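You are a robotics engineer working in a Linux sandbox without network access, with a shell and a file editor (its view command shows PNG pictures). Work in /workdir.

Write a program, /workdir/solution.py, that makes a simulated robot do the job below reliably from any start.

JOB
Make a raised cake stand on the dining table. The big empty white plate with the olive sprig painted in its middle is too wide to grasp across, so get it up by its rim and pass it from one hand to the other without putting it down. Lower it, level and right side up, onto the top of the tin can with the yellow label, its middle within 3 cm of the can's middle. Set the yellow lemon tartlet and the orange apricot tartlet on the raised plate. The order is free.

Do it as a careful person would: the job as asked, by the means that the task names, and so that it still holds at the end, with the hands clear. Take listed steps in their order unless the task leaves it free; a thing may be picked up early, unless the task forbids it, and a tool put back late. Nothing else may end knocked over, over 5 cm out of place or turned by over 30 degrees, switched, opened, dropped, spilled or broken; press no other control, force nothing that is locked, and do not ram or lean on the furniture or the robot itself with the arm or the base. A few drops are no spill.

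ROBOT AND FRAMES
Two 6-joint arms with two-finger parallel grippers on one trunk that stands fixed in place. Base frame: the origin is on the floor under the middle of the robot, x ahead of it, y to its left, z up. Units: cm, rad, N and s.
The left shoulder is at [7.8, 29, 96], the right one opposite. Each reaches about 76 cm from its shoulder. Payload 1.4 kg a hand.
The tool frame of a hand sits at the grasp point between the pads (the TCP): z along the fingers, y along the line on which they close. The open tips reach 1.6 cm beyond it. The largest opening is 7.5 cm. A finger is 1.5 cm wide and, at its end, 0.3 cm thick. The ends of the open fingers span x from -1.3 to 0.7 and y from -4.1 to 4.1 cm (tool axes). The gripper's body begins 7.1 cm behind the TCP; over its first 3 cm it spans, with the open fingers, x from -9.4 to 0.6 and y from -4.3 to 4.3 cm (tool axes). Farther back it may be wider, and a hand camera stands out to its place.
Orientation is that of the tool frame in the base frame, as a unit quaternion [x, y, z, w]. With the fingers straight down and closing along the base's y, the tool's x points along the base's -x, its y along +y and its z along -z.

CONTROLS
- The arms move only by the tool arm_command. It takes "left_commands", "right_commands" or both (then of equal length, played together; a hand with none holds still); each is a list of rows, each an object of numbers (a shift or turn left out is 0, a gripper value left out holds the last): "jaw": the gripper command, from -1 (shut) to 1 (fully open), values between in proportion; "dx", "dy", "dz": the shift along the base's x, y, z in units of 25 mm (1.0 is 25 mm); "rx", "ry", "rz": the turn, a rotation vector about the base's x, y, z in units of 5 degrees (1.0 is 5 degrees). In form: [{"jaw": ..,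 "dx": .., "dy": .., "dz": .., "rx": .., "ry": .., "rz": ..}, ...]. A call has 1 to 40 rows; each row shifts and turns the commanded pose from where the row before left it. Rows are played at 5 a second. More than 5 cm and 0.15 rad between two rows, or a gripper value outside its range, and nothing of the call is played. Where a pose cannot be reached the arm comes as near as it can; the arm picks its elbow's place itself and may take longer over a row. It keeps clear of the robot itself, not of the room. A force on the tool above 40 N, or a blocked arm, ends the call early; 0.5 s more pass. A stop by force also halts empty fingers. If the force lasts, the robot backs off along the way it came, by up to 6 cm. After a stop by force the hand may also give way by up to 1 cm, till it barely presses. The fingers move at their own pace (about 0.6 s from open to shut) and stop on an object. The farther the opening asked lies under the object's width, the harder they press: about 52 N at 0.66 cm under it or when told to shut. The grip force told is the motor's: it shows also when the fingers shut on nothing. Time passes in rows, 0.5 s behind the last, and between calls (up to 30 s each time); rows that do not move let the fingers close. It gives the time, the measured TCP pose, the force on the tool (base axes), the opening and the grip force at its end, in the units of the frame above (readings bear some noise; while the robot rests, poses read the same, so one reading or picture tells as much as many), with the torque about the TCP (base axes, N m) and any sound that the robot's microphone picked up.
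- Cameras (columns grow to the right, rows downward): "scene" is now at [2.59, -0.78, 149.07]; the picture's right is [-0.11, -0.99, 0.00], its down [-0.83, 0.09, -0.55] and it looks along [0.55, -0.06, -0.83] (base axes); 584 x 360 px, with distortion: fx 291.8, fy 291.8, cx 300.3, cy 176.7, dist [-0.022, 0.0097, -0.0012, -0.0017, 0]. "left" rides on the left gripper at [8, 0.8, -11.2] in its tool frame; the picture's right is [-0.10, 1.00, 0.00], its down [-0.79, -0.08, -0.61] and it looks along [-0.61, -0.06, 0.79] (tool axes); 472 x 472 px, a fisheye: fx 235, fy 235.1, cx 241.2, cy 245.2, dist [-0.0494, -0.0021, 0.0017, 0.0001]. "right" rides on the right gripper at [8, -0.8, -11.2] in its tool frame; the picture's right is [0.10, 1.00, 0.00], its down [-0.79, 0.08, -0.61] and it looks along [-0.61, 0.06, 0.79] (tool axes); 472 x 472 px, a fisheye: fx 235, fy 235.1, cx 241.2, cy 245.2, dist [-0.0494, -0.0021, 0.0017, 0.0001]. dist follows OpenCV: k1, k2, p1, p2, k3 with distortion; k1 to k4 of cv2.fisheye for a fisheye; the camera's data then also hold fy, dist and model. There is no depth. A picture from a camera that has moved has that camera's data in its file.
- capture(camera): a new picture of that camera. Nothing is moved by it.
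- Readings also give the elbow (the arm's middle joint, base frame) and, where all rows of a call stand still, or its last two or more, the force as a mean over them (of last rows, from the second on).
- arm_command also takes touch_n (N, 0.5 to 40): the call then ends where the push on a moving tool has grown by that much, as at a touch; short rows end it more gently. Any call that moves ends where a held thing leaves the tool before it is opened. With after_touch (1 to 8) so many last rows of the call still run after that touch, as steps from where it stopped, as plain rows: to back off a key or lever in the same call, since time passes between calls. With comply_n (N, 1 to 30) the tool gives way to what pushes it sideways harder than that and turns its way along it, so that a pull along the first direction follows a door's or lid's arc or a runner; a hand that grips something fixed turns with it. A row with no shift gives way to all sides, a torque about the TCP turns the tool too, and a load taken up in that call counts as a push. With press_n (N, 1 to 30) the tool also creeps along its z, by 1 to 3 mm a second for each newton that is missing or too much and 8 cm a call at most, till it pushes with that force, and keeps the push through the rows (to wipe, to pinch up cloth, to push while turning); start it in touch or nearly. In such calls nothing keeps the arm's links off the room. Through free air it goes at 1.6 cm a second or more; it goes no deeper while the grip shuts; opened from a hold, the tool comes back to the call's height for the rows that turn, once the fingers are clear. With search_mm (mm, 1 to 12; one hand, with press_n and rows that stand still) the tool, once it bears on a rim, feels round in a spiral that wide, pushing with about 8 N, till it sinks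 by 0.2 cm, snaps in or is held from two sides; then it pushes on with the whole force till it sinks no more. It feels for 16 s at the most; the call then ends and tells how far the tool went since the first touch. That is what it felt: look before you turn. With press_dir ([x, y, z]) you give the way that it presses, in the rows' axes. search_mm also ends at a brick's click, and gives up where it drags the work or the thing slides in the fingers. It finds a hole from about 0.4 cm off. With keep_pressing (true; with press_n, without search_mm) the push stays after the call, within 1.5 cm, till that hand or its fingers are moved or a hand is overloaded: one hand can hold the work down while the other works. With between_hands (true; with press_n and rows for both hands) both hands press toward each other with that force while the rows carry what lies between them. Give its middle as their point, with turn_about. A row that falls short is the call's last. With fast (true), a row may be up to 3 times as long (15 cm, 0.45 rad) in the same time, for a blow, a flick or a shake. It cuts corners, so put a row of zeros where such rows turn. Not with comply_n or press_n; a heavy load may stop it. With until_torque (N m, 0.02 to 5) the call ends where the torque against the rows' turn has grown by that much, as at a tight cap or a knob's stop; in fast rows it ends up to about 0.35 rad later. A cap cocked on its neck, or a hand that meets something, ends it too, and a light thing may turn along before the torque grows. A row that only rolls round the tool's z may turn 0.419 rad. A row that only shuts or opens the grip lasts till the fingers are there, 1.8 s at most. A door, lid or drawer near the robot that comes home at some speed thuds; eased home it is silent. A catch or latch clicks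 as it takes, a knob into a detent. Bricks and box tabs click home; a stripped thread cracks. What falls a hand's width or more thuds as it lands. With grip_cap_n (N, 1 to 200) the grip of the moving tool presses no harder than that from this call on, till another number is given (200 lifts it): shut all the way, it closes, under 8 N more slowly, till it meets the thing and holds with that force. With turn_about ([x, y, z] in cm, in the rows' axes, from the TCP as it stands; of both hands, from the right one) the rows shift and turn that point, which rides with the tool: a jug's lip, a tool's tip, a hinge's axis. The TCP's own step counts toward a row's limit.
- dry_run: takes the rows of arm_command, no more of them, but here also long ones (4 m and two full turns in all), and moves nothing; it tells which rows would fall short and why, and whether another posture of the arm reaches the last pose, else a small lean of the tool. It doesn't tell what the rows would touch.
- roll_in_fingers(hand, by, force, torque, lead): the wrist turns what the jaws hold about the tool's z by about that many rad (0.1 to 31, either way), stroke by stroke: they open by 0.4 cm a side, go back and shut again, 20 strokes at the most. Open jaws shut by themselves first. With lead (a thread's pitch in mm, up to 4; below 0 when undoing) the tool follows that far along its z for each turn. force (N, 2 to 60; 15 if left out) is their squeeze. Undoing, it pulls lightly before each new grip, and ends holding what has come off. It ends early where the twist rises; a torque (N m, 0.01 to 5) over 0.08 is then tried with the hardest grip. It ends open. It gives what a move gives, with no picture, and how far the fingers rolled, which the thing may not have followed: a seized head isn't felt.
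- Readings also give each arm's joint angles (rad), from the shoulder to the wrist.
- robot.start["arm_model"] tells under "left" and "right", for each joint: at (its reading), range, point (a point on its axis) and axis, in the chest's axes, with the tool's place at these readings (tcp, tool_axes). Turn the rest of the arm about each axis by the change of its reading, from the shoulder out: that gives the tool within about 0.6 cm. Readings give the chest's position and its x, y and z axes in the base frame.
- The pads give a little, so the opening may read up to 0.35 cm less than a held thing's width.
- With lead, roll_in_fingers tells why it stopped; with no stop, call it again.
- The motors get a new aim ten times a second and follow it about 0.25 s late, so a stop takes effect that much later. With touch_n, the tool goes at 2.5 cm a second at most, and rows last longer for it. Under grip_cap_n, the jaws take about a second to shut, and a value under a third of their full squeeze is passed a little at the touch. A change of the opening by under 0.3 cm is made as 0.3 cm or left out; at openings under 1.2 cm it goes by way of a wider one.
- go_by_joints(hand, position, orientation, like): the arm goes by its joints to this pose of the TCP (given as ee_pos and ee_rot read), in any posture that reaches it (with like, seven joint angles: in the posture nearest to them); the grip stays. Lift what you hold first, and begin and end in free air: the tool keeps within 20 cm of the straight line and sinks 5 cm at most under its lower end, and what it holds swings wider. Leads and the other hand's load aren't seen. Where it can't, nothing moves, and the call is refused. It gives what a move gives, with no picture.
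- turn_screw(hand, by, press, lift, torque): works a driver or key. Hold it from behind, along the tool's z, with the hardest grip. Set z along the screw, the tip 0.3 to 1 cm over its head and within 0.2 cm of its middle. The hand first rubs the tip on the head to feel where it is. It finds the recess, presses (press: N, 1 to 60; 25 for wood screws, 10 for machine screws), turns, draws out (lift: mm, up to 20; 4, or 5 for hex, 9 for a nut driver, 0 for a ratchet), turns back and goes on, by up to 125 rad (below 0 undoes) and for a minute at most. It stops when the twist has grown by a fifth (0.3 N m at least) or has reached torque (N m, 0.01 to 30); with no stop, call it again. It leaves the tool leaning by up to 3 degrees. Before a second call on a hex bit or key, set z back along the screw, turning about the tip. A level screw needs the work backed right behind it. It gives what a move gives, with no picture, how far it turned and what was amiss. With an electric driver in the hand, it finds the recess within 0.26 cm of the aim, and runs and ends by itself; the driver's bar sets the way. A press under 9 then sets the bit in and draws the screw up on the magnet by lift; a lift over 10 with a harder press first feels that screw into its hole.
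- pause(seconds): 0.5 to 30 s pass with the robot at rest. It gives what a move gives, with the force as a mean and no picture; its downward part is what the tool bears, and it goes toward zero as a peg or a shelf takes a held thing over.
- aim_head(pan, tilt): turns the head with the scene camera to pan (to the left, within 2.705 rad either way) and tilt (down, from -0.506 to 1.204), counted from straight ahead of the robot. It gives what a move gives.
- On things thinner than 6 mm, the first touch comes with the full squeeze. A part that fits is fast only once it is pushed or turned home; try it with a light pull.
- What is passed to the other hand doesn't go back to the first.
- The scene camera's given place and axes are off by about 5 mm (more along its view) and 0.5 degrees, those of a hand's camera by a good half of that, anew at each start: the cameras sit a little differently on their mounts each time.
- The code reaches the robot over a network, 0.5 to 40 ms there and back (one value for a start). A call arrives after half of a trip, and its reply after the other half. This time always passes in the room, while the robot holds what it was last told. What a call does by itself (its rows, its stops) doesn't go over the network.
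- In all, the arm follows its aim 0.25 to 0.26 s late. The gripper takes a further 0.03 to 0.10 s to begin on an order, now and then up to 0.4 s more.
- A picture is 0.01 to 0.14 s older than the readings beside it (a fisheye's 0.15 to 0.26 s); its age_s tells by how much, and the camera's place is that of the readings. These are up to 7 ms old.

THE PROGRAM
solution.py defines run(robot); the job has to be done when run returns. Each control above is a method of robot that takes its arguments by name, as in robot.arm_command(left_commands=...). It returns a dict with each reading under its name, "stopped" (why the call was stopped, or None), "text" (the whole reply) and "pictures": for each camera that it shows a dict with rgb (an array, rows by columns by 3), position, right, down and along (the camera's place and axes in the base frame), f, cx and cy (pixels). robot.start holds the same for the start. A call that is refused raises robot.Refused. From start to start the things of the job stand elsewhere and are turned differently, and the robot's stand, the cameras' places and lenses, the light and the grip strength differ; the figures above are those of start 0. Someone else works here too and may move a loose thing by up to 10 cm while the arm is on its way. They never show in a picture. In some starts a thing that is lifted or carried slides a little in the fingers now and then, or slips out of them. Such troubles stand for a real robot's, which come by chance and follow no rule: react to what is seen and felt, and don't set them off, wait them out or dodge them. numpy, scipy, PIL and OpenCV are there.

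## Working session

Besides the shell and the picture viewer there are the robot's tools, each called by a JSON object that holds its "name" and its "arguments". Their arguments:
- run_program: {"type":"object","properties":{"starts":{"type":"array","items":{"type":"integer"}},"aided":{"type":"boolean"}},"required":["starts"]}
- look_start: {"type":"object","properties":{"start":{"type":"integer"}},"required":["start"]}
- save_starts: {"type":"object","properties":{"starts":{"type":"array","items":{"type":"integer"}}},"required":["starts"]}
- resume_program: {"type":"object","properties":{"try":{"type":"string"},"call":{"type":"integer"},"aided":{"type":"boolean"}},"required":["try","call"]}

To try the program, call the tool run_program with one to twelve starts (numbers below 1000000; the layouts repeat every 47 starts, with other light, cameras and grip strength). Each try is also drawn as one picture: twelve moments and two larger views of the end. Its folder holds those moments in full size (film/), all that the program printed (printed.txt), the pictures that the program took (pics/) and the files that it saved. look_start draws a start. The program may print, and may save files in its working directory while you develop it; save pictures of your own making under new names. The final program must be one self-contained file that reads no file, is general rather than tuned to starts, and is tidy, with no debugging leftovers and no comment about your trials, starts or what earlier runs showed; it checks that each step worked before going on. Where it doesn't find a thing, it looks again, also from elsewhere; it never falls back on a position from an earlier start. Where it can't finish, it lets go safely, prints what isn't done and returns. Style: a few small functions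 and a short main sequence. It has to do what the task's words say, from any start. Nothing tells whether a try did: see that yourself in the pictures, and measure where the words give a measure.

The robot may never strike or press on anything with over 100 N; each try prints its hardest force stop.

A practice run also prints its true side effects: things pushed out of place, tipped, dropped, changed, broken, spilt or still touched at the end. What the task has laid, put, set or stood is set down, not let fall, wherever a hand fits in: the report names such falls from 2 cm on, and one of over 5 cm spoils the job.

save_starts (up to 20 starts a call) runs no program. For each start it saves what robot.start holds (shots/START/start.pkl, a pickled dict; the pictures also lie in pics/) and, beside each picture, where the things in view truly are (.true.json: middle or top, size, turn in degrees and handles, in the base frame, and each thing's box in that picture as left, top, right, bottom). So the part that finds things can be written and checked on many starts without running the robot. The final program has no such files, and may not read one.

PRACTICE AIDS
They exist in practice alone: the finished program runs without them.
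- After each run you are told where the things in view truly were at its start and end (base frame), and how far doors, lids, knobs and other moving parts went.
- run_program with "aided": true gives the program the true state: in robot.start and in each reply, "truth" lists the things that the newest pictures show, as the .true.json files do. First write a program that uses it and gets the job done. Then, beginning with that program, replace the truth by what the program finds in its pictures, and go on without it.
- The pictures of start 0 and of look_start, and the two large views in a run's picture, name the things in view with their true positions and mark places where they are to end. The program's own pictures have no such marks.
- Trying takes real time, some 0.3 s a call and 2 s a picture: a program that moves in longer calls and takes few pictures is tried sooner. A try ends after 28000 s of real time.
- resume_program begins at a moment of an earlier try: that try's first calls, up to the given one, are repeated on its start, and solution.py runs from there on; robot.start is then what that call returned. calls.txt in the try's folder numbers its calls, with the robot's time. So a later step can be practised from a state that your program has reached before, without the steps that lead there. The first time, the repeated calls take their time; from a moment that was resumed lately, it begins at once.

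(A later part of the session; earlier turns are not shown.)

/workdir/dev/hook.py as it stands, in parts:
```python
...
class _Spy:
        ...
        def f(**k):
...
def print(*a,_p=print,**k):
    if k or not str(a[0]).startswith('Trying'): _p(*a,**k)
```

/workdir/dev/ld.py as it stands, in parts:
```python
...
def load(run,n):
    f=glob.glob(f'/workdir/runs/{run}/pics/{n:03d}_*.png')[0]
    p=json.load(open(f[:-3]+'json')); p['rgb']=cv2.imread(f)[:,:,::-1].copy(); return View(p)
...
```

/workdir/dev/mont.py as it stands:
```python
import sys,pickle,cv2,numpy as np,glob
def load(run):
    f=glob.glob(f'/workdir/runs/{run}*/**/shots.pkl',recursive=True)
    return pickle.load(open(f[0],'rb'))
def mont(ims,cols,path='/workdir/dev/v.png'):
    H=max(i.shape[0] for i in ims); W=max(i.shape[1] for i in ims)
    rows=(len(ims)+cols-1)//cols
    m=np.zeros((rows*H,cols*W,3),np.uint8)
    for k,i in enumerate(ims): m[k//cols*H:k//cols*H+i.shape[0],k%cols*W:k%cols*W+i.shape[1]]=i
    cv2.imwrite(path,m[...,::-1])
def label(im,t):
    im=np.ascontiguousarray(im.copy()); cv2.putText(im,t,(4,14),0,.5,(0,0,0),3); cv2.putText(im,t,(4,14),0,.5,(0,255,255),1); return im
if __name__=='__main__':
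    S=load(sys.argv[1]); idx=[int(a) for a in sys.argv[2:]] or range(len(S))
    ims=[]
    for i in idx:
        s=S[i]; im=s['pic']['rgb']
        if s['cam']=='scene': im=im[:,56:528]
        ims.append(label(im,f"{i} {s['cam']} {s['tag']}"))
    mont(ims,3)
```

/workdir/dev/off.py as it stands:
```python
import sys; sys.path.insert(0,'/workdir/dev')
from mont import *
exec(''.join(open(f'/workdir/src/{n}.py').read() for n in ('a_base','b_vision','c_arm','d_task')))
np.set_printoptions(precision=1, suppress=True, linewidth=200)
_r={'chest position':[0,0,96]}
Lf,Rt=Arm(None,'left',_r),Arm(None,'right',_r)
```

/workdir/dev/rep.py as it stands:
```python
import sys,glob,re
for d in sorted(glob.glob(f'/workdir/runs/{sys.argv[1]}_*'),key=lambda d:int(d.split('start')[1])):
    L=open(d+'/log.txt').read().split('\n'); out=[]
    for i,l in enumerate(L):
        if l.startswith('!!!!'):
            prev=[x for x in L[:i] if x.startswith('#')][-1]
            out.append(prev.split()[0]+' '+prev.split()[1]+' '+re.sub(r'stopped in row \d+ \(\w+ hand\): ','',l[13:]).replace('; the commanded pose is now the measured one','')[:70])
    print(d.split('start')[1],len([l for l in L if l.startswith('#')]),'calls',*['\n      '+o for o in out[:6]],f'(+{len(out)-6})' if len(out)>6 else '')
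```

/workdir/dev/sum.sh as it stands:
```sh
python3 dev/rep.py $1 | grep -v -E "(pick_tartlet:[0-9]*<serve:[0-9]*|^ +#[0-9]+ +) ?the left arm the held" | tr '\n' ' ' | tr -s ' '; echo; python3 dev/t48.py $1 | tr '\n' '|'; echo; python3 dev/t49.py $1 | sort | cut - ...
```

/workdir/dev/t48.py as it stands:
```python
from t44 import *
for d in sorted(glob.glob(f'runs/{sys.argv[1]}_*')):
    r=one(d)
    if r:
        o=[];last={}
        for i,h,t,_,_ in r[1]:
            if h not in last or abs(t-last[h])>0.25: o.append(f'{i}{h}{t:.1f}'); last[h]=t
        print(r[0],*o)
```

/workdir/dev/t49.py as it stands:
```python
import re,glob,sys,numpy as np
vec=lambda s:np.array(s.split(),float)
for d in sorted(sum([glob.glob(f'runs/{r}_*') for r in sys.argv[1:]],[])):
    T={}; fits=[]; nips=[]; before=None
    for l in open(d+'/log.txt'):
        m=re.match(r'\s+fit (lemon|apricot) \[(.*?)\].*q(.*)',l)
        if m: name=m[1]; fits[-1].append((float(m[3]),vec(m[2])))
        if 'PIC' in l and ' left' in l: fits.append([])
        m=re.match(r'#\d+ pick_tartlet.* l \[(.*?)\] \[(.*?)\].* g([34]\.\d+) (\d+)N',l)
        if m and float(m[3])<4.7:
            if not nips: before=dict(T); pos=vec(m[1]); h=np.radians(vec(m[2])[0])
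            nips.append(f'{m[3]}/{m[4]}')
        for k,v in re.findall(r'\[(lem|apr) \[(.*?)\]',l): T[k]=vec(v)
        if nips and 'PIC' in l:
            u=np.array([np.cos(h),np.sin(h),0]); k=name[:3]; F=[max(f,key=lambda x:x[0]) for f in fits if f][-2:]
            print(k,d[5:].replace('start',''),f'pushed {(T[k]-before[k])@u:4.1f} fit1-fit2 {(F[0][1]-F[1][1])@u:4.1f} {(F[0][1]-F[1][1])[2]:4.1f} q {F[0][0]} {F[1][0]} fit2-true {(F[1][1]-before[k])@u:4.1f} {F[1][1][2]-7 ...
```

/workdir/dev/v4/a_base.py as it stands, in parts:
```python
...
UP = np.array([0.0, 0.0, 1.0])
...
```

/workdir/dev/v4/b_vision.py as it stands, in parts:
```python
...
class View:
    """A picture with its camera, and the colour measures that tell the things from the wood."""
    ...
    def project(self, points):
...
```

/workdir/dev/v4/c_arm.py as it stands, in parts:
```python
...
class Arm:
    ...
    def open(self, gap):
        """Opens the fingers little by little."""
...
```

{"name": "run_program", "arguments": {"starts": [2026,2034,2035,2036,2037,2038,2039,2040,2041,2042,2043,2044], "aided": true}}

```text
start 2026: the program ran to its end; ended at 244 s after 166 calls; force stops 0; side effects: none; picture: runs/064_start2026/film.png
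truly, at the start (base frame, cm): dinner plate middle [54.3, -29.2, 77.4], turned 113.0 degrees; can of fruit middle [56.7, 6.5, 82.2], turned -158.0 degrees; lemon tartlet middle [48.4, 24.1, 78.1], turned -100.0 degrees; apricot tartlet middle [56.5, 24.8, 78.8], turned 5.0 degrees
truly, at the end (base frame, cm): dinner plate middle [56.5, 6.5, 88.9], turned 142.0 degrees; can of fruit middle [56.7, 6.5, 82.2], turned -158.0 degrees; lemon tartlet middle [56.6, 11.0, 90.5], turned -93.0 degrees; apricot tartlet middle [52.7, 4.4, 91.2], turned -6.0 degrees
Done.

start 2034: the program ran to its end; ended at 281 s after 195 calls; force stops 0; side effects: none; picture: runs/064_start2034/film.png
truly, at the start (base frame, cm): dinner plate middle [58.1, -44.4, 77.4], turned 82.0 degrees; can of fruit middle [61.3, -13.5, 82.2], turned -25.0 degrees; lemon tartlet middle [47.7, 5.4, 78.1], turned -37.0 degrees; apricot tartlet middle [58.2, 11.9, 78.8], turned -166.0 degrees
truly, at the end (base frame, cm): dinner plate middle [60.7, -13.5, 88.9], turned 110.0 degrees; can of fruit middle [61.3, -13.5, 82.2], turned -25.0 degrees; lemon tartlet middle [62.4, -9.6, 90.5], turned -52.0 degrees; apricot tartlet middle [56.4, -13.9, 91.2], turned 176.0 degrees
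Done.

start 2035: the program ran to its end; ended at 415 s after 257 calls; force stops 0; side effects: lemon tartlet broken; picture: runs/064_start2035/film.png
truly, at the start (base frame, cm): dinner plate middle [62.7, -37.8, 77.4], turned 171.0 degrees; can of fruit middle [72.5, -12.1, 82.2], turned -53.0 degrees; lemon tartlet middle [51.4, 5.4, 78.1], turned 80.0 degrees; apricot tartlet middle [72.4, 23.6, 78.8], turned -107.0 degrees
truly, at the end (base frame, cm): dinner plate middle [71.9, -12.2, 88.9], turned -147.0 degrees; can of fruit middle [72.5, -12.1, 82.2], turned -53.0 degrees; lemon tartlet middle [51.3, 5.3, 78.1], turned 81.0 degrees; apricot tartlet middle [72.6, -8.2, 91.2], turned -121.0 degrees
Not done: the lemon tartlet is not on the raised plate

start 2036: the program ran to its end; ended at 217 s after 150 calls; force stops 0; side effects: none; picture: runs/064_start2036/film.png
truly, at the start (base frame, cm): dinner plate middle [53.8, -31.4, 77.4], turned -166.0 degrees; can of fruit middle [55.1, 0.8, 82.2], turned 89.0 degrees; lemon tartlet middle [58.5, 25.1, 78.1], turned 32.0 degrees; apricot tartlet middle [73.0, 17.8, 78.8], turned -93.0 degrees
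truly, at the end (base frame, cm): dinner plate middle [55.0, 0.9, 88.9], turned -139.0 degrees; can of fruit middle [55.1, 0.8, 82.2], turned 89.0 degrees; lemon tartlet middle [55.9, 5.3, 90.5], turned 7.0 degrees; apricot tartlet middle [51.1, -0.7, 91.2], turned -114.0 degrees
Done.

start 2037: the program ran to its end; ended at 293 s after 201 calls; force stops 0; side effects: none; picture: runs/064_start2037/film.png
truly, at the start (base frame, cm): dinner plate middle [59.9, -28.6, 77.4], turned 1.0 degrees; can of fruit middle [68.8, -1.7, 82.2], turned 117.0 degrees; lemon tartlet middle [55.2, 23.8, 78.1], turned -155.0 degrees; apricot tartlet middle [71.0, 12.2, 78.8], turned 38.0 degrees
truly, at the end (base frame, cm): dinner plate middle [68.6, -1.7, 88.9], turned 24.0 degrees; can of fruit middle [68.8, -1.7, 82.2], turned 117.0 degrees; lemon tartlet middle [68.5, 2.6, 90.5], turned -172.0 degrees; apricot tartlet middle [65.3, -5.4, 91.2], turned 24.0 degrees
Done.

start 2038: the program ran to its end; ended at 239 s after 159 calls; force stops 0; side effects: none; picture: runs/064_start2038/film.png
truly, at the start (base frame, cm): dinner plate middle [52.8, -37.1, 77.4], turned -102.0 degrees; can of fruit middle [77.0, -10.3, 82.2], turned 65.0 degrees; lemon tartlet middle [50.0, 24.0, 78.1], turned 70.0 degrees; apricot tartlet middle [62.4, 24.4, 78.8], turned -85.0 degrees
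truly, at the end (base frame, cm): dinner plate middle [76.6, -10.1, 88.9], turned -35.0 degrees; can of fruit middle [77.0, -10.3, 82.2], turned 65.0 degrees; lemon tartlet middle [75.4, -5.7, 90.5], turned 77.0 degrees; apricot tartlet middle [74.0, -13.1, 91.2], turned -81.0 degrees
Done.

start 2039: the program ran to its end; ended at 254 s after 166 calls; force stops 0; side effects: none; picture: runs/064_start2039/film.png
truly, at the start (base frame, cm): dinner plate middle [60.5, -32.7, 77.4], turned 30.0 degrees; can of fruit middle [66.2, 2.0, 82.2], turned -41.0 degrees; lemon tartlet middle [52.2, 5.3, 78.1], turned -54.0 degrees; apricot tartlet middle [72.1, 21.1, 78.8], turned -107.0 degrees
truly, at the end (base frame, cm): dinner plate middle [65.3, 1.8, 88.9], turned 70.0 degrees; can of fruit middle [66.2, 2.0, 82.2], turned -41.0 degrees; lemon tartlet middle [65.1, 6.3, 90.5], turned -37.0 degrees; apricot tartlet middle [61.6, -0.4, 91.2], turned -119.0 degrees
Done.

start 2040: the program ran to its end; ended at 312 s after 201 calls; force stops 0; side effects: none; picture: runs/064_start2040/film.png
truly, at the start (base frame, cm): dinner plate middle [32.1, -1.4, 77.4], turned 59.0 degrees; can of fruit middle [63.0, 1.6, 82.2], turned 33.0 degrees; lemon tartlet middle [54.3, 13.4, 78.1], turned -143.0 degrees; apricot tartlet middle [73.1, 9.1, 78.8], turned -130.0 degrees
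truly, at the end (base frame, cm): dinner plate middle [63.0, 1.9, 88.9], turned 45.0 degrees; can of fruit middle [63.0, 1.6, 82.2], turned 33.0 degrees; lemon tartlet middle [62.6, 6.1, 90.5], turned -150.0 degrees; apricot tartlet middle [58.7, -1.3, 91.2], turned -130.0 degrees
Done.

start 2041: the program ran to its end; ended at 412 s after 274 calls; force stops 0; side effects: lemon tartlet broken; picture: runs/064_start2041/film.png
truly, at the start (base frame, cm): dinner plate middle [54.5, -25.8, 77.4], turned 119.0 degrees; can of fruit middle [54.5, 0.8, 82.2], turned -144.0 degrees; lemon tartlet middle [60.3, 22.1, 78.1], turned 114.0 degrees; apricot tartlet middle [73.9, 15.8, 78.8], turned 140.0 degrees
truly, at the end (base frame, cm): dinner plate middle [54.5, 0.6, 88.9], turned 133.0 degrees; can of fruit middle [54.5, 0.8, 82.2], turned -144.0 degrees; lemon tartlet middle [55.7, 4.6, 90.5], turned 75.0 degrees; apricot tartlet middle [50.2, -1.9, 91.2], turned 108.0 degrees
Done.

start 2042: the program ran to its end; ended at 222 s after 149 calls; force stops 0; side effects: none; picture: runs/064_start2042/film.png
truly, at the start (base frame, cm): dinner plate middle [57.9, -34.8, 77.4], turned -82.0 degrees; can of fruit middle [71.9, -8.5, 82.2], turned 135.0 degrees; lemon tartlet middle [47.6, 7.1, 78.1], turned -122.0 degrees; apricot tartlet middle [68.1, 11.0, 78.8], turned 139.0 degrees
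truly, at the end (base frame, cm): dinner plate middle [71.2, -8.8, 88.9], turned -28.0 degrees; can of fruit middle [71.9, -8.5, 82.2], turned 135.0 degrees; lemon tartlet middle [70.6, -4.7, 90.5], turned -105.0 degrees; apricot tartlet middle [67.5, -11.3, 91.2], turned 147.0 degrees
Done.

start 2043: the program ran to its end; ended at 213 s after 142 calls; force stops 0; side effects: lemon tartlet was dropped, not set down; lemon tartlet was let fall 5 cm into its place; picture: runs/064_start2043/film.png
truly, at the start (base frame, cm): dinner plate middle [49.7, -36.0, 77.4], turned -136.0 degrees; can of fruit middle [67.6, -1.4, 82.2], turned 166.0 degrees; lemon tartlet middle [62.0, 15.7, 78.1], turned 117.0 degrees; apricot tartlet middle [49.7, 30.3, 78.8], turned -70.0 degrees
truly, at the end (base frame, cm): dinner plate middle [67.7, -1.4, 88.9], turned -104.0 degrees; can of fruit middle [67.6, -1.4, 82.2], turned 166.0 degrees; lemon tartlet middle [68.8, 4.6, 90.5], turned 124.0 degrees; apricot tartlet middle [63.6, -2.4, 91.2], turned -105.0 degrees
Done.

start 2044: the program ran to its end; ended at 227 s after 150 calls; force stops 0; side effects: none; picture: runs/064_start2044/film.png
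truly, at the start (base frame, cm): dinner plate middle [52.6, -32.8, 77.4], turned 68.0 degrees; can of fruit middle [59.3, 1.1, 82.2], turned 62.0 degrees; lemon tartlet middle [47.6, 6.2, 78.1], turned -50.0 degrees; apricot tartlet middle [68.5, 26.9, 78.8], turned 98.0 degrees
truly, at the end (base frame, cm): dinner plate middle [59.2, 1.2, 88.9], turned 100.0 degrees; can of fruit middle [59.3, 1.1, 82.2], turned 62.0 degrees; lemon tartlet middle [59.0, 5.7, 90.5], turned -43.0 degrees; apricot tartlet middle [55.9, -2.1, 91.2], turned 76.0 degrees
Done.
```

```bash
cd /workdir; cat > dev/grips.sh <<'E'
for r in runs/$1_*; do echo "$r: $(grep -E ' l \[' $r/log.txt | grep -oE 'g[34]\.[0-9]+ [0-9]+N( stopped)?|g5\.[6-9][0-9]* 0N' | grep -v 'g4.9' | sed -E 's/g5.*/|/; s/ stopped/S/; s/g4//; s/ /\//; s/N//' | uniq | tr '\n' ' ')"; done | cut -c15-
E
sh dev/grips.sh 064; sh dev/sum.sh 064 | grep -v '^apr' | grep -v '^064' | cut -c1-1500; grep -v "fit " runs/064_start2043/log.txt | grep -A22 -m1 "pick_tartlet:861" | cut -c1-200
```

```text
2026: .35/3 .32/4 .31/4 g3.93/39S g3.93/39 g3.93/38 g3.93/39 | .22/1S .22/1 | 
2034: .28/7S .28/7 .28/8 .28/7 | .2/1S .2/1 .2/0 | 
2035: .35/3 .3/4 .28/5 .22/0S .14/1 | .3/0 .3/1 .2/0 .09/0 | .28/0 .26/0 .18/0 | .28/0 .2/0 .09/0 | .3/0 .2/0 .09/0 | .2/0S .2/0 .2/1 | 
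2036: .37/3 .22/9S .22/9 .22/8 .22/9 | .09/2S .09/2 .09/1 .09/2 | 
2037: .37/4 .16/4S .21/2 .19/3S .16/4 | .37/0 .26/0 .08/6 .08/5 .08/6 .08/5 | .16/2S .16/1 .16/2 .16/1 .16/2 | 
2038: .34/3 .32/4 .29/5 .26/5 .26/6 .26/5 .26/6 .26/5 | .15/1S .15/2 .15/1 .15/2 | 
2039: .35/3 .32/4 .24/7S .24/8 | .21/1S .21/0 .21/1 .21/0 | 
2040: .3/8S .3/8 | .09/2S .09/1 .09/2 .09/1 | 
2041: .35/3 .32/4 .32/5 .12/0S .15/1 | .35/0 .26/0 .15/0 | .32/0 .32/1 .23/2 .18/3 .15/4 | .35/0 .26/1 .21/2 .09/6 .09/7 .09/6 .09/7 .09/6 .09/7 | .23/1S .23/2 .23/1 .23/2 .23/1 .23/2 | 
2042: .4/4 .4/5 | .2/1S .2/0 .2/1 .2/0 .2/1 | 
2043: .37/4 .35/5 .32/4 .3/2 .26/0S | .07/2S .07/2 .07/1 .07/2 .07/1 .07/2 | 
2044: .36/3 .32/4 .2/1S .06/5 .06/6 .06/5 .06/6 .06/5 .06/6 | .22/0S .22/1 | 
2026 158 calls #38 pick_tartlet:854<serve:895 the lemon tartlet is not where it was 2034 190 calls #88 pick_tartlet:854<serve:895 the apricot tartlet is not where it was 2035 224 calls #49 pick_tartlet:861<serve:895 the fingers get no hold on the lemon tartlet #79 pick_tartlet:861<serve:895 the fingers get no hold on the lemon tartlet #116 pick_tartlet:861<serve:895 the fingers get no hold on the lemon tartlet #142 pick_tartlet:861<serve:895 the fingers get no hold on the lemon tartlet #169 pick_tartlet:861<serve:895 the fingers get no hold on the lemon tartlet (+1) 2036 145 calls 2037 189 calls #49 pick_tartlet:861<serve:895 the fingers get no hold on the lemon tartlet 2038 152 calls 2039 159 calls #36 pick_tartlet:854<serve:895 the lemon tartlet is not where it was 2040 195 calls #27 carry:676<pick_tartlet:850 the plate is slipping #47 carry:684<hoist:737 the right arm the held thing left the tool 2041 249 calls #57 pick_tartlet:861<serve:895 the fingers get no hold on the lemon tartlet #93 pick_tartlet:861<serve:895 the fingers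 get no hold on the lemon tartlet #129 pick_tartlet:861<serve:895 the fingers get no hold on the lemon tartlet 2042 145 calls 2043 136 calls #59 place_tartlet:884<serve:896 the left arm the held thing left the tool 2044 143 calls 
lem 064_2026 pushed  0.0 fit1-fit2 -0.8 -0.1 q 0.79 0.77 fit2-true  7.5  1.0 tcp-fit2 -7.0 1.0 4.35/3 4.32/4 4.31/4 3.93/39
lem 064_2034 pushed  0.0 fit1-fit2  0.4  0.0 q 0.73 0.76 fit2-true  0.1  1.1 tcp-fit2  0.2 1.8 4.28/7
lem 064_2035 pushed  0.0 fit1-fit2  0.1 -0.1 q 0.66 0.62 fit2-true  1.7  0.7 tcp-fit2 -0.0 2.2 4.28/0 4.28/0 4.26/0 4.18/0 4.18/0
lem 064_2035 pushed  0.0 fit1-fit2  0.7  0.0 q 0.73 0.62 fit2-true  1.7  0.6 tcp-fit2 -0.0 2.5 4.3/0 4.3/0 4.2/0 4.2/0 4.09/0
lem 064_2035 pushed  0.1 fit1-fit2  0.5  0.0 q 0.76 0.6 fit2-true  1.1  1.1 tcp-fit2 -0.2 2.1 4.35/3 4.3/4 4.28/5 4.22/0 4.14/1
lem 064_2035 pushed -0.0 fit1-fit2  0.9 -0.3 q 0.69 0.63 fit2-true  1.7  0.7 tcp-fit2  0.1 2.3 4.28/0 4.28/0 4.2/0 4.2/0 4.09/0
lem 064_2035 pushed -0.1 fit1-fit2  1.0 -0.3 q 0.72 0.63 fit2-true  1.6  0.7 tcp-fit2 -0.1 2.3 4.3/0 4.3/1 4.2/0 4.2/0 4.09/0
lem 064_2036 pushed  0.0 fit1-fit2  1.0 -0.4 q 0.76 0.67 fit2-true -0.1  1.0 tcp-fit2  0.6 1.5 4.37/3 4.22/9
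lem 064_2037 pushed  0.1 fit1-fit2 -0.1 -0.3 q 0.8 0.82 fit2-true  0.3 -0.6 tcp-fit2  0.1 2.0 4.37/4 4.16/4 4.21/2 4.19/3 4.16/4
lem 064_2037 pushed -0.0 fit1-fit2 -0.0 -0.6 q 0.91 0.82 fit2-true  0.7 -0.7 tcp-fit2 -0.2 2.0 4.37/0 4.26/0 4.08/6
lem 064_2038 pushed -0.0 fit1-fit2  0.3  0.3 q 0.82 0.75 fit2-true -0.2  1.6 tcp-fit2  0.3 1.8 4.34/3 4.32/4 4.29/5 4.26/5
lem 064_2039 pushed  0.0 fit1-fit2  0.7 -0.6 q 0.74 0.76 fit2-true  0.9  0.5 tcp-fit2  0.1 1.8 4.35/3 4.32/4 4.24/7
lem 064_2040 pushed  0.0 fit1-fit2 -0.2 -0.6 q 0.74 0.78 fit2-true  0.4 -0.8 tcp-fit2 -0.2 2.0 4.3/8
lem 064_2041 pushed  0.0 fit1-fit2  0.5 -0.6 q 0.72 0.7 fit2-true -0.3 -0.1 tcp-fit2 -0.1 2.0 4.35/0 4.26/1 4.21/2 4.09/6
lem 064_2041 pushed -0.0 fit1-fit2  0.1 -0.3 q 0.91 0.7 fit2-true -0.3 -0.1 tcp-fit2  0.8 1.8 4.35/0 4.26/0 4.26/0 4.15/0 4.15/0
lem 064_2041 pushed -0.0 fit1-fit2  0.4 -0.5 q 0.71 0.72 fit2-true -0.5  0.0 tcp-fit2  0.3 2.1 4.32/0 4.32/1 4.23/2 4.18/3 4.15/4
lem 064_2041 pushed -0.0 fit1-fit2 -0.1  0.0 q 0.85 0.72 fit2-true -0.7  0.1 tcp-fit2  0.1 1.7 4.35/3 4.32/4 4.32/5 4.12/0 4.15/1
lem 064_2042 pushed  0.0 fit1-fit2  0.6 -0.6 q 0.73 0.7 fit2-true  0.2  0.0 tcp-fit2 -0.1 2.0 4.4/4
lem 064_2043 pushed -0.1 fit1-fit2  0.2 -0.5 q 0.75 0.75 fit2-true  0.0 -0.3 tcp-fit2  0.0 1.7 4.37/4 4.35/5
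lem 064_2044 pushed  0.1 fit1-fit2  0.4 -0.6 q 0.71 0.72 fit2-true  0.2 -0.4 tcp-fit2  0.2 2.3 4.36/3 4.32/4 4.2/1 4.06/5
#39 pick_tartlet:861<serve:895 t56 l [62.1 16.  77.9] [-14  44   0] F[-4  0  1] g4.37 4N 
#41 pick_tartlet:861<serve:895 t60 l [62.1 16.  77.9] [-14  44   0] F[-3  1  1] g4.35 5N 
#43 carry:676<pick_tartlet:864 PIC16 scene [lem [62.  16.  76.5] 0]
#44 raise_tartlet:870<place_tartlet:878 t64 l [56.9 17.4 93. ] [-14  46   0] F[ 0  0 -3] g4.32 4N 
#45 raise_tartlet:874<place_tartlet:878 t67 l [ 41.7  13.1 105. ] [-38  43  -1] F[ 1 -1 -2] g4.3 2N 
#46 carry:676<place_tartlet:879 PIC17 scene [lem [ 41.5  13.1 103.4] 10]
#47 carry:684<place_tartlet:879 t70 r [ 41.4 -31.8  95.7] [22 11 89] F[-2 -1 -2] g0.35 57N 
#48 carry:685<place_tartlet:879 PIC18 scene [din [ 50.6 -26.8  94.5] 1]
#49 carry:684<place_tartlet:879 t73 r [ 43.5 -23.5  95. ] [37 11 90] F[-4  1 -4] g0.35 57N 
#50 carry:685<place_tartlet:879 PIC19 scene [din [ 51.1 -16.4  93.8] 1]
#51 carry:684<place_tartlet:879 t76 r [ 46.2 -15.4  95.1] [51 11 91] F[-4 -1 -4] g0.35 57N 
#52 carry:685<place_tartlet:879 PIC20 scene [din [51.7 -6.5 93.7] 1]
#53 carry:684<place_tartlet:879 t77 r [ 46.1 -15.2  94.5] [53 12 90] F[-2 -1 -7] g0.35 57N 
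#54 carry:685<place_tartlet:879 PIC21 scene [din [51.4 -6.2 92.7] 1]
#55 place_tartlet:880<serve:896 PIC22 scene
      on plate [] [0.07, 0.05, 0.03]
#56 place_tartlet:882<serve:896 t80 l [ 50.8   0.1 104.4] [-39  43   0] F[-5  3 -4] g4.3 2N 
#57 place_tartlet:882<serve:896 t81 l [ 51.4  -0.3 104. ] [-38  44   0] F[-5  4 -4] g4.3 2N 
#58 place_tartlet:883<serve:896 PIC23 left [lem [ 51.2  -0.4 102.3] 10]
#59 place_tartlet:884<serve:896 t83 l [52.4 -1.  98.5] [-38  43   0] F[ 0 -1  0] g4.26 0N stopped in row 6 (left hand): the held thing left the tool; the commanded pose is now the measured one
!!!! TROUBLE the left arm stopped in row 6 (left hand): the held thing left the tool; the commanded pose is now the measured one
#61 clear_hands:918 PIC24 left [din [51.2 -6.9 88.7] 8] [lem [53.5 -1.1 89.1] 8]
#62 withdraw:905<clear_hands:919 t87 l [52.4 -1.  98.4] [-38  43   0] F[-1  1  0] g5.87 0N 
```

```bash
cd /workdir/dev && cat > t67.py <<'E'
from off import *
ims=[]
for run in ('2043','2026','2035','2041','2044','2037'):
    S=pickle.load(open(f'/workdir/runs/064_start{run}/shots.pkl','rb'))
    sz=[]
    for i,s in enumerate(S):
        t=[t for t in s['truth'] or [] if t['name'].startswith('lemon')]
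        if t and (not sz or sz[-1][1]!=t[0]['size']): sz.append((i,t[0]['size']))
    print(run,sz)
    idx=[i for i,s in enumerate(S) if s['cam']=='left' and (s['tag'].split()+[''])[1].startswith('place_tartlet')][:1]
    if run in('2035','2041'):
        pk=[i for i,s in enumerate(S) if s['cam']=='left' and any(f[0]=='lemon' for f in s.get('fits',[]))]
        idx=[pk[1],pk[3]]+(idx if run=='2041' else [])
    for i in idx:
        s=S[i]; v=View(s['pic']); f=[f for f in s.get('fits',[]) if f[0]=='lemon with crust']
        c=v.project(f[0][1][0]+1.6*UP).astype(int) if f else (240,225)
        ims.append(label(cv2.resize(s['pic']['rgb'][c[1]-55:c[1]+55,c[0]-60:c[0]+60],None,fx=2.4,fy=2.4,interpolation=cv2.INTER_CUBIC),f'{run} {i}'))
mont(ims,5)
E
python3 t67.py
```

```text
2043 [(0, [4.6, 4.6, 3.2])]
2026 [(0, [4.6, 4.6, 3.2])]
2035 [(0, [4.6, 4.6, 3.2])]
2041 [(0, [4.6, 4.6, 3.2])]
2044 [(0, [4.6, 4.6, 3.2])]
2037 [(0, [4.6, 4.6, 3.2])]
```

View /workdir/dev/v.png

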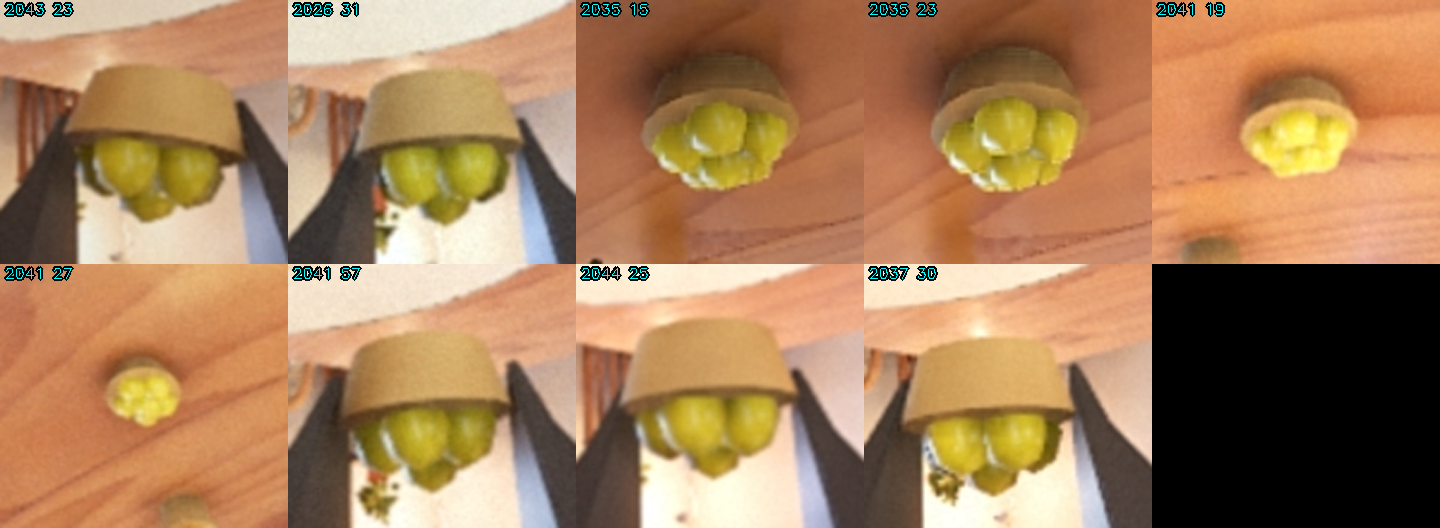

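```bash
cd /workdir && cat runs/058_start2013/printed.txt | cut -c1-160; grep -n "pick_tartlet:8[56]" runs/064_start2035/log.txt | sed -n '4,16p' | cut -c1-150; sed -n '34,50p' runs/064_start2035/calls.txt | tr '\n' ';'
```

```text
['stopped', 'text', 'taken', 'pictures']
4.35 4.69/0.1 4.2/0.9S 4.16 4.17 4.17 4.16 4.17 4.17 4.17 4.17 4.17 4.17 4.17 4.17 4.17 4.16 4.17 4.17 | 4.2 1.8 
4.35 4.69/0.0 4.32/0.6S 4.29 4.29 4.29 4.28 4.28 4.28 4.29 4.29 4.29 4.29 4.29 4.29 4.28 4.29 4.29 4.29 | 4.32 0.8 
4.35 5.12/0.1 4.33/0.7S 4.29 4.29 4.29 4.29 4.29 4.29 4.29 4.30 4.29 4.29 4.29 4.29 4.29 4.29 4.29 4.29 | 4.32 0.9 
4.3 4.73/0.1 4.15/1.1S 4.12 4.11 4.11 4.11 4.10 4.11 4.11 4.10 4.10 4.10 4.10 4.10 4.10 4.10 4.10 4.10 | 4.15 1.3 
4.3 4.74/0.0 4.18/0.7S 4.16 4.14 4.13 4.15 4.13 4.13 4.13 4.15 4.13 4.13 4.13 4.13 4.13 4.13 4.13 4.13 | 4.18 0.7 
4.3 5.08/0.2 4.3/1.2 4.28 4.27 4.27 4.27 4.27 4.27 4.27 4.27 4.27 4.27 4.27 4.27 4.27 4.27 4.27 4.27 | 4.28 0.4 
4.25 4.69/0.0 4.18/0.5S 4.13 4.13 4.13 4.13 4.13 4.13 4.13 4.13 4.13 4.13 4.13 4.13 4.13 4.13 4.13 4.13 | 4.18 1.2 
4.25 4.67/0.1 4.11/1.2S 4.10 4.09 4.10 4.09 4.09 4.09 4.10 4.09 4.09 4.09 4.10 4.09 4.10 4.10 4.09 4.10 | 4.11 1.6 
4.25 5.02/0.0 4.23/1.1S 4.22 4.22 4.22 4.22 4.22 4.22 4.22 4.22 4.22 4.22 4.22 4.22 4.22 4.22 4.22 4.22 | 4.23 0.8 
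4.2 4.62/0.0 4.1/1.3S 4.09 4.09 4.08 4.09 4.09 4.09 4.08 4.09 4.08 4.08 4.09 4.08 4.08 4.09 4.08 4.09 | 4.1 1.5 
4.2 4.61/0.0 4.06/2.2S 4.05 4.02 4.04 4.02 4.01 4.01 4.04 4.04 4.02 4.01 4.01 4.01 4.01 4.01 4.01 4.01 | 4.05 1.4 
4.2 5.05/0.0 4.17/1.0S 4.13 4.12 4.12 4.12 4.12 4.12 4.12 4.13 4.13 4.12 4.12 4.12 4.12 4.12 4.12 4.12 | 4.17 1.1 
4.15 4.57/0.0 4.06/1.8S 4.05 4.05 4.05 4.05 4.05 4.05 4.05 4.05 4.05 4.05 4.05 4.05 4.05 4.05 4.05 4.05 | 4.06 1.9 
4.15 4.57/0.1 4.05/1.5S 4.01 4.01 4.01 4.01 4.01 4.01 4.01 4.02 4.01 4.01 4.01 4.01 4.01 4.01 4.01 4.01 | 4.05 1.4 
4.15 4.95/0.0 4.03/1.8S 4.01 4.00 4.00 4.00 4.00 4.00 4.00 4.00 4.00 4.00 4.00 4.00 4.00 4.00 4.00 4.00 | 4.03 1.8 
58:#33 pick_tartlet:851<serve:895 t49 l [46.7  8.2 96.5] [-29  44  -1] F[0 1 2] g7.5 0N 
59:#34 pick_tartlet:853<serve:895 t51 l [48.5  7.2 89. ] [-28  44   0] F[-1  0  2] g7.5 0N 
60:#35 pick_tartlet:854<serve:895 PIC14 left
64:#36 pick_tartlet:853<serve:895 t53 l [50.3  5.  84.2] [-28  45   0] F[-3  3  1] g7.5 0N 
65:#37 pick_tartlet:853<serve:895 t54 l [50.6  4.8 84.6] [-28  44   0] F[-3  3  0] g7.5 0N 
66:#38 pick_tartlet:854<serve:895 PIC15 left
70:#39 pick_tartlet:860<serve:895 t56 l [51.6  4.2 80. ] [-28  44   0] F[-4  4  2] g7.5 0N 
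71:#40 pick_tartlet:860<serve:895 t57 l [51.7  4.1 79.7] [-28  44   0] F[-2  2  1] g7.5 0N 
72:#41 pick_tartlet:861<serve:895 t60 l [51.7  4.  79.7] [-28  44   0] F[-5  2  1] g4.35 3N 
73:#43 pick_tartlet:861<serve:895 t63 l [51.7  4.  79.7] [-28  44   0] F[-4  2  2] g4.3 4N 
74:#45 pick_tartlet:861<serve:895 t66 l [51.7  4.  79.7] [-28  44   0] F[-4  3  2] g4.28 5N 
75:#47 pick_tartlet:861<serve:895 t70 l [51.8  4.  79.7] [-28  44   0] F[-1  0  0] g4.22 0N stopped in row 8 (left hand): the held thing left the tool
77:#49 pick_tartlet:861<serve:895 t78 l [51.8  4.  79.7] [-28  44   0] F[ 0  0 -1] g4.14 1N 
34 51.0 s arm_command;35 51.0 s capture;36 52.8 s arm_command;37 53.9 s arm_command;38 53.9 s capture;39 56.3 s arm_command;40 57.4 s arm_command;41 59.7 s arm_command;42 60.8 s pause;43 62.9 s arm_command;44 63.9 s pause;45 66.0 s arm_command;46 67.1 s pause;47 69.7 s arm_command;48 70.7 s pause;49 77.6 s arm_command;50 78.7 s pause;
```

```bash
cd /workdir && for n in 023 024 030 044 046 053; do sh dev/grips.sh $n 2>/dev/null | cut -d'|' -f1 | awk '{o=$1; p=""; for(i=2;i<=NF;i++){split($i,a,"/"); if(a[1]!=p || $i ~ /S/){o=o" "$i}; p=a[1]} printf "%s; ", o}'; echo; done; grep -h "left the tool" runs/0[2-6][0-9]_*/log.txt | grep -v TROUBLE | grep -v "pick_tartlet" | grep -E "^#" | awk '{print $2,$4}' | sed -E 's/:[0-9]+//g' | sort | uniq -c
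```

```text
0: .36/6; 19: .32/6 .35/6; 3: .29/5; 4: .32/5; 6: .25/3; 8: .31/5; 
12: .52/1; 24: .37/6; 27: .29/6; 28: .29/4; 29: .29/6; 31:; 33: .29/6; 45: .3/5; 
56: .32/5 .28/5; 58: .35/7; 60: .32/6 .29/4; 61: .3/5; 63: .32/6 .29/4; 64: .28/5; 76: .29/5 .26/4; 78: .3/6; 80: .29/6; 82: .27/4; 87: .29/6; 88: .32/6; 
103: .37/6; 108: .33/7 .34/6; 110: .54/2 .1/0S; 115: .52/2; 56: .32/5; 60: .29/5 .24/6; 96: .32/6; 99: .54/2; 
110: .36/6; 111: .28/5; 119: .24/3; 60: .34/7 .37/6 .32/4 .29/3; 
1005: .44/3 .35/0S; 1007: .44/2; 1019: .32/6S; 1021: .2/10S .18/10; 66: .34/6S; 78: .44/2 .3/0S; 
      2 carry<hoist r
      1 place_tartlet<_place l
      3 place_tartlet<serve l
      4 raise_tartlet<place_tartlet l
      1 t124 [61.9
      1 t147 [57.4
      1 t149 [57.2
      1 t150 [57.3
      1 t152 [57.3
      1 t154 [57.3
      1 t154 [57.4
      1 t156 [57.2
      1 t159 [57.2
      1 t160 [57.2
      1 t160 [57.4
      1 t163 [57.3
      1 t167 [57.4
      1 t172 [57.3
      1 t173 [57.4
      1 t176 [57.3
      1 t176 [57.4
      1 t179 [57.5
      1 t185 [57.5
      1 t191 [57.3
      1 t191 [57.5
      1 t197 [57.5
      1 t198 [57.4
      1 t204 [57.6
      1 t210 [57.6
      1 t217 [57.6
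      1 t219 [57.4
      1 t223 [57.6
      1 t229 [57.6
      1 t235 [57.6
      1 t242 [57.6
      1 t246 [57.5
      1 t90 [47.4
```

```bash
cd /workdir && python3 - <<'E'
import glob,re
# tilt of the held tartlets as told in aided runs, at the hand picture above the plate
for n in ('023','024','030','044','046','053','056','057','059','064'):
    out=[]
    for d in sorted(glob.glob(f'runs/{n}_*')):
        try: L=open(d+'/log.txt').read().split('\n')
        except: continue
        m={'lem':0,'apr':0}
        for l in L:
            for k,z,t in re.findall(r'\[(lem|apr) \[ *[-\d.]+ +[-\d.]+ +([-\d.]+) *\] (\d+)\]',l):
                if float(z)>99.6 and 'place' in l.split()[1]: m[k]=max(m[k],int(t))
        out.append(f"{d.split('start')[1]}:{m['lem']}/{m['apr']}")
    print(n,' '.join(out))
E
```

```text
023 0:6/2 19:1/1 3:1/5 4:0/1 6:1/1 8:1/2
024 12:0/4 24:0/1 27:1/0 28:1/3 29:3/1 31:5/2 33:1/3 45:1/1
030 56:1/2 58:1/1 60:3/2 61:1/2 63:1/1 64:1/4 76:7/1 78:1/1 80:0/2 82:0/1 87:3/4 88:1/1
044 103:1/1 108:2/3 110:1/1 115:1/1 56:2/2 60:5/2 96:1/2 99:1/5
046 110:1/1 111:1/1 119:1/1 60:7/1
053 1005:0/2 1007:1/1 1019:1/1 1021:4/9 66:1/5 78:1/1
056 2001:1/0 2002:1/3 2003:2/2 2004:0/2 2005:2/1 2006:2/1 2007:4/2 2008:1/2 2009:1/2 2010:2/2 2011:1/2 2012:1/1
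057 2013:1/1 2014:1/3 2015:1/1 2016:2/1 2017:1/1 2018:1/1 2019:1/1 2020:1/2 2021:1/2 2022:1/1 2023:3/3 2024:2/3
059 2013:1/1 2016:6/1 2022:1/1 2025:1/1 2026:2/1 2027:2/1 2028:1/2 2029:1/2 2030:1/1 2031:4/2 2032:1/2 2033:1/2
064 2026:0/1 2034:1/0 2035:0/2 2036:0/3 2037:1/2 2038:1/2 2039:1/2 2040:1/2 2041:1/2 2042:0/2 2043:10/1 2044:1/1
```

```bash
cd /workdir && grep -n -A12 "def shut\|def nip" dev/v2a/c_arm.py | head -30; grep -n "shut(" dev/v2a/d_task.py; echo ----; grep -n -A14 "def shut" dev/final1.py; grep -n -B1 -A3 "\.nip(" dev/final1.py; for r in runs/0{23,24,30,44,46,59,64}_*; do grep -E "pick_tartlet.* l \[" $r/log.txt | grep -oE "g[0-9.]+ [0-9]+N" | uniq | awk '{g=substr($1,2)+0; if(g<4.6 && !done){printf "%s>%s/%s  ", p, g, $2; done=1} p=g}'; done
```

```text
145:    def shut(self, force=200):
146-        self.command([{"jaw": -1}] * (5 if force > 8 else 12), grip_cap_n=force)
147-
148-    def open(self, gap):
149-        """Opens the fingers little by little."""
150-        self.load = None
151-        for _ in range(4):
152-            if self.gap < gap - 0.4:
153-                self.command([{"jaw": float(width) / 3.75 - 1} for width in np.linspace(self.gap, gap, 7)[1:]] + [{}])
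154-        if self.gap < gap - 1.5:
155-            raise Trouble(f"the {self.name} hand does not open")
156-
157-    def look(self):
206:        arm.shut()
357:        arm.shut(SOFT_GRIP)
----
417:    def shut(self):
418-        self.command([{"jaw": -1}] * 5, grip_cap_n=200)
419-
420-    def nip(self, gap):
421-        """Closes with a few newtons, and no farther than to this opening."""
422-        with suppress(Trouble):     # fingers that sink into a soft thing may stop the call as if it were gone
423-            for force in (2, 3):
424-                self.command([{"jaw": gap / 3.75 - 1}] * 6, grip_cap_n=force)
425-
426-    def open(self, gap):
427-        """Opens the fingers little by little."""
428-        self.load = None
429-        for _ in range(4):
430-            if self.gap < gap - 0.4:
431-                self.command([{"jaw": float(width) / 3.75 - 1} for width in np.linspace(self.gap, gap, 7)[1:]] + [{}])
805-        arm.settle(*arm.within_reach(grip), speed=5)
806:        arm.nip(SOFT_GAP)
807-        if arm.gap > 5.2:
808-            raise Trouble(f"the fingers do not close on the {name} tartlet")
809-        arm.load, self.picked_at = name, grip
7.49>4.36/6N  7.5>4.32/6N  7.5>4.29/5N  7.49>4.32/5N  7.5>4.25/3N  7.5>4.31/5N  7.51>4.52/1N  7.5>4.37/6N  7.49>4.29/6N  7.51>4.29/4N  7.48>4.29/6N  7.49>2.29/2N  7.51>4.29/6N  7.5>4.3/5N  7.49>4.32/5N  7.51>4.35/7N  7.49>4.32/6N  7.5>4.3/5N  7.51>4.32/6N  7.51>4.28/5N  6.3>4.29/5N  7.49>4.3/6N  7.49>4.29/6N  7.49>4.27/4N  7.49>4.29/6N  7.5>4.32/6N  7.49>4.37/6N  7.5>4.33/7N  7.49>4.54/2N  7.5>4.52/2N  7.49>4.32/5N  7.49>4.29/5N  7.52>4.32/6N  7.49>4.54/2N  7.49>4.36/6N  7.51>4.28/5N  7.5>4.24/3N  7.49>4.34/7N  7.5>4.35/3N  7.5>4.34/2N  7.49>4.36/3N  7.51>4.37/4N  7.5>4.4/6N  7.51>4.36/3N  7.5>4.35/4N  7.5>4.35/2N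  7.5>4.37/3N  7.5>4.36/3N  7.51>4.38/4N  7.51>4.4/6N  7.5>4.35/3N  7.5>4.28/7N  7.5>4.35/3N  7.5>4.37/3N  7.49>4.37/4N  7.5>4.34/3N  7.5>4.35/3N  7.49>4.3/8N  7.51>4.35/3N  7.52>4.4/4N  7.5>4.37/4N  7.5>4.36/3N  
```

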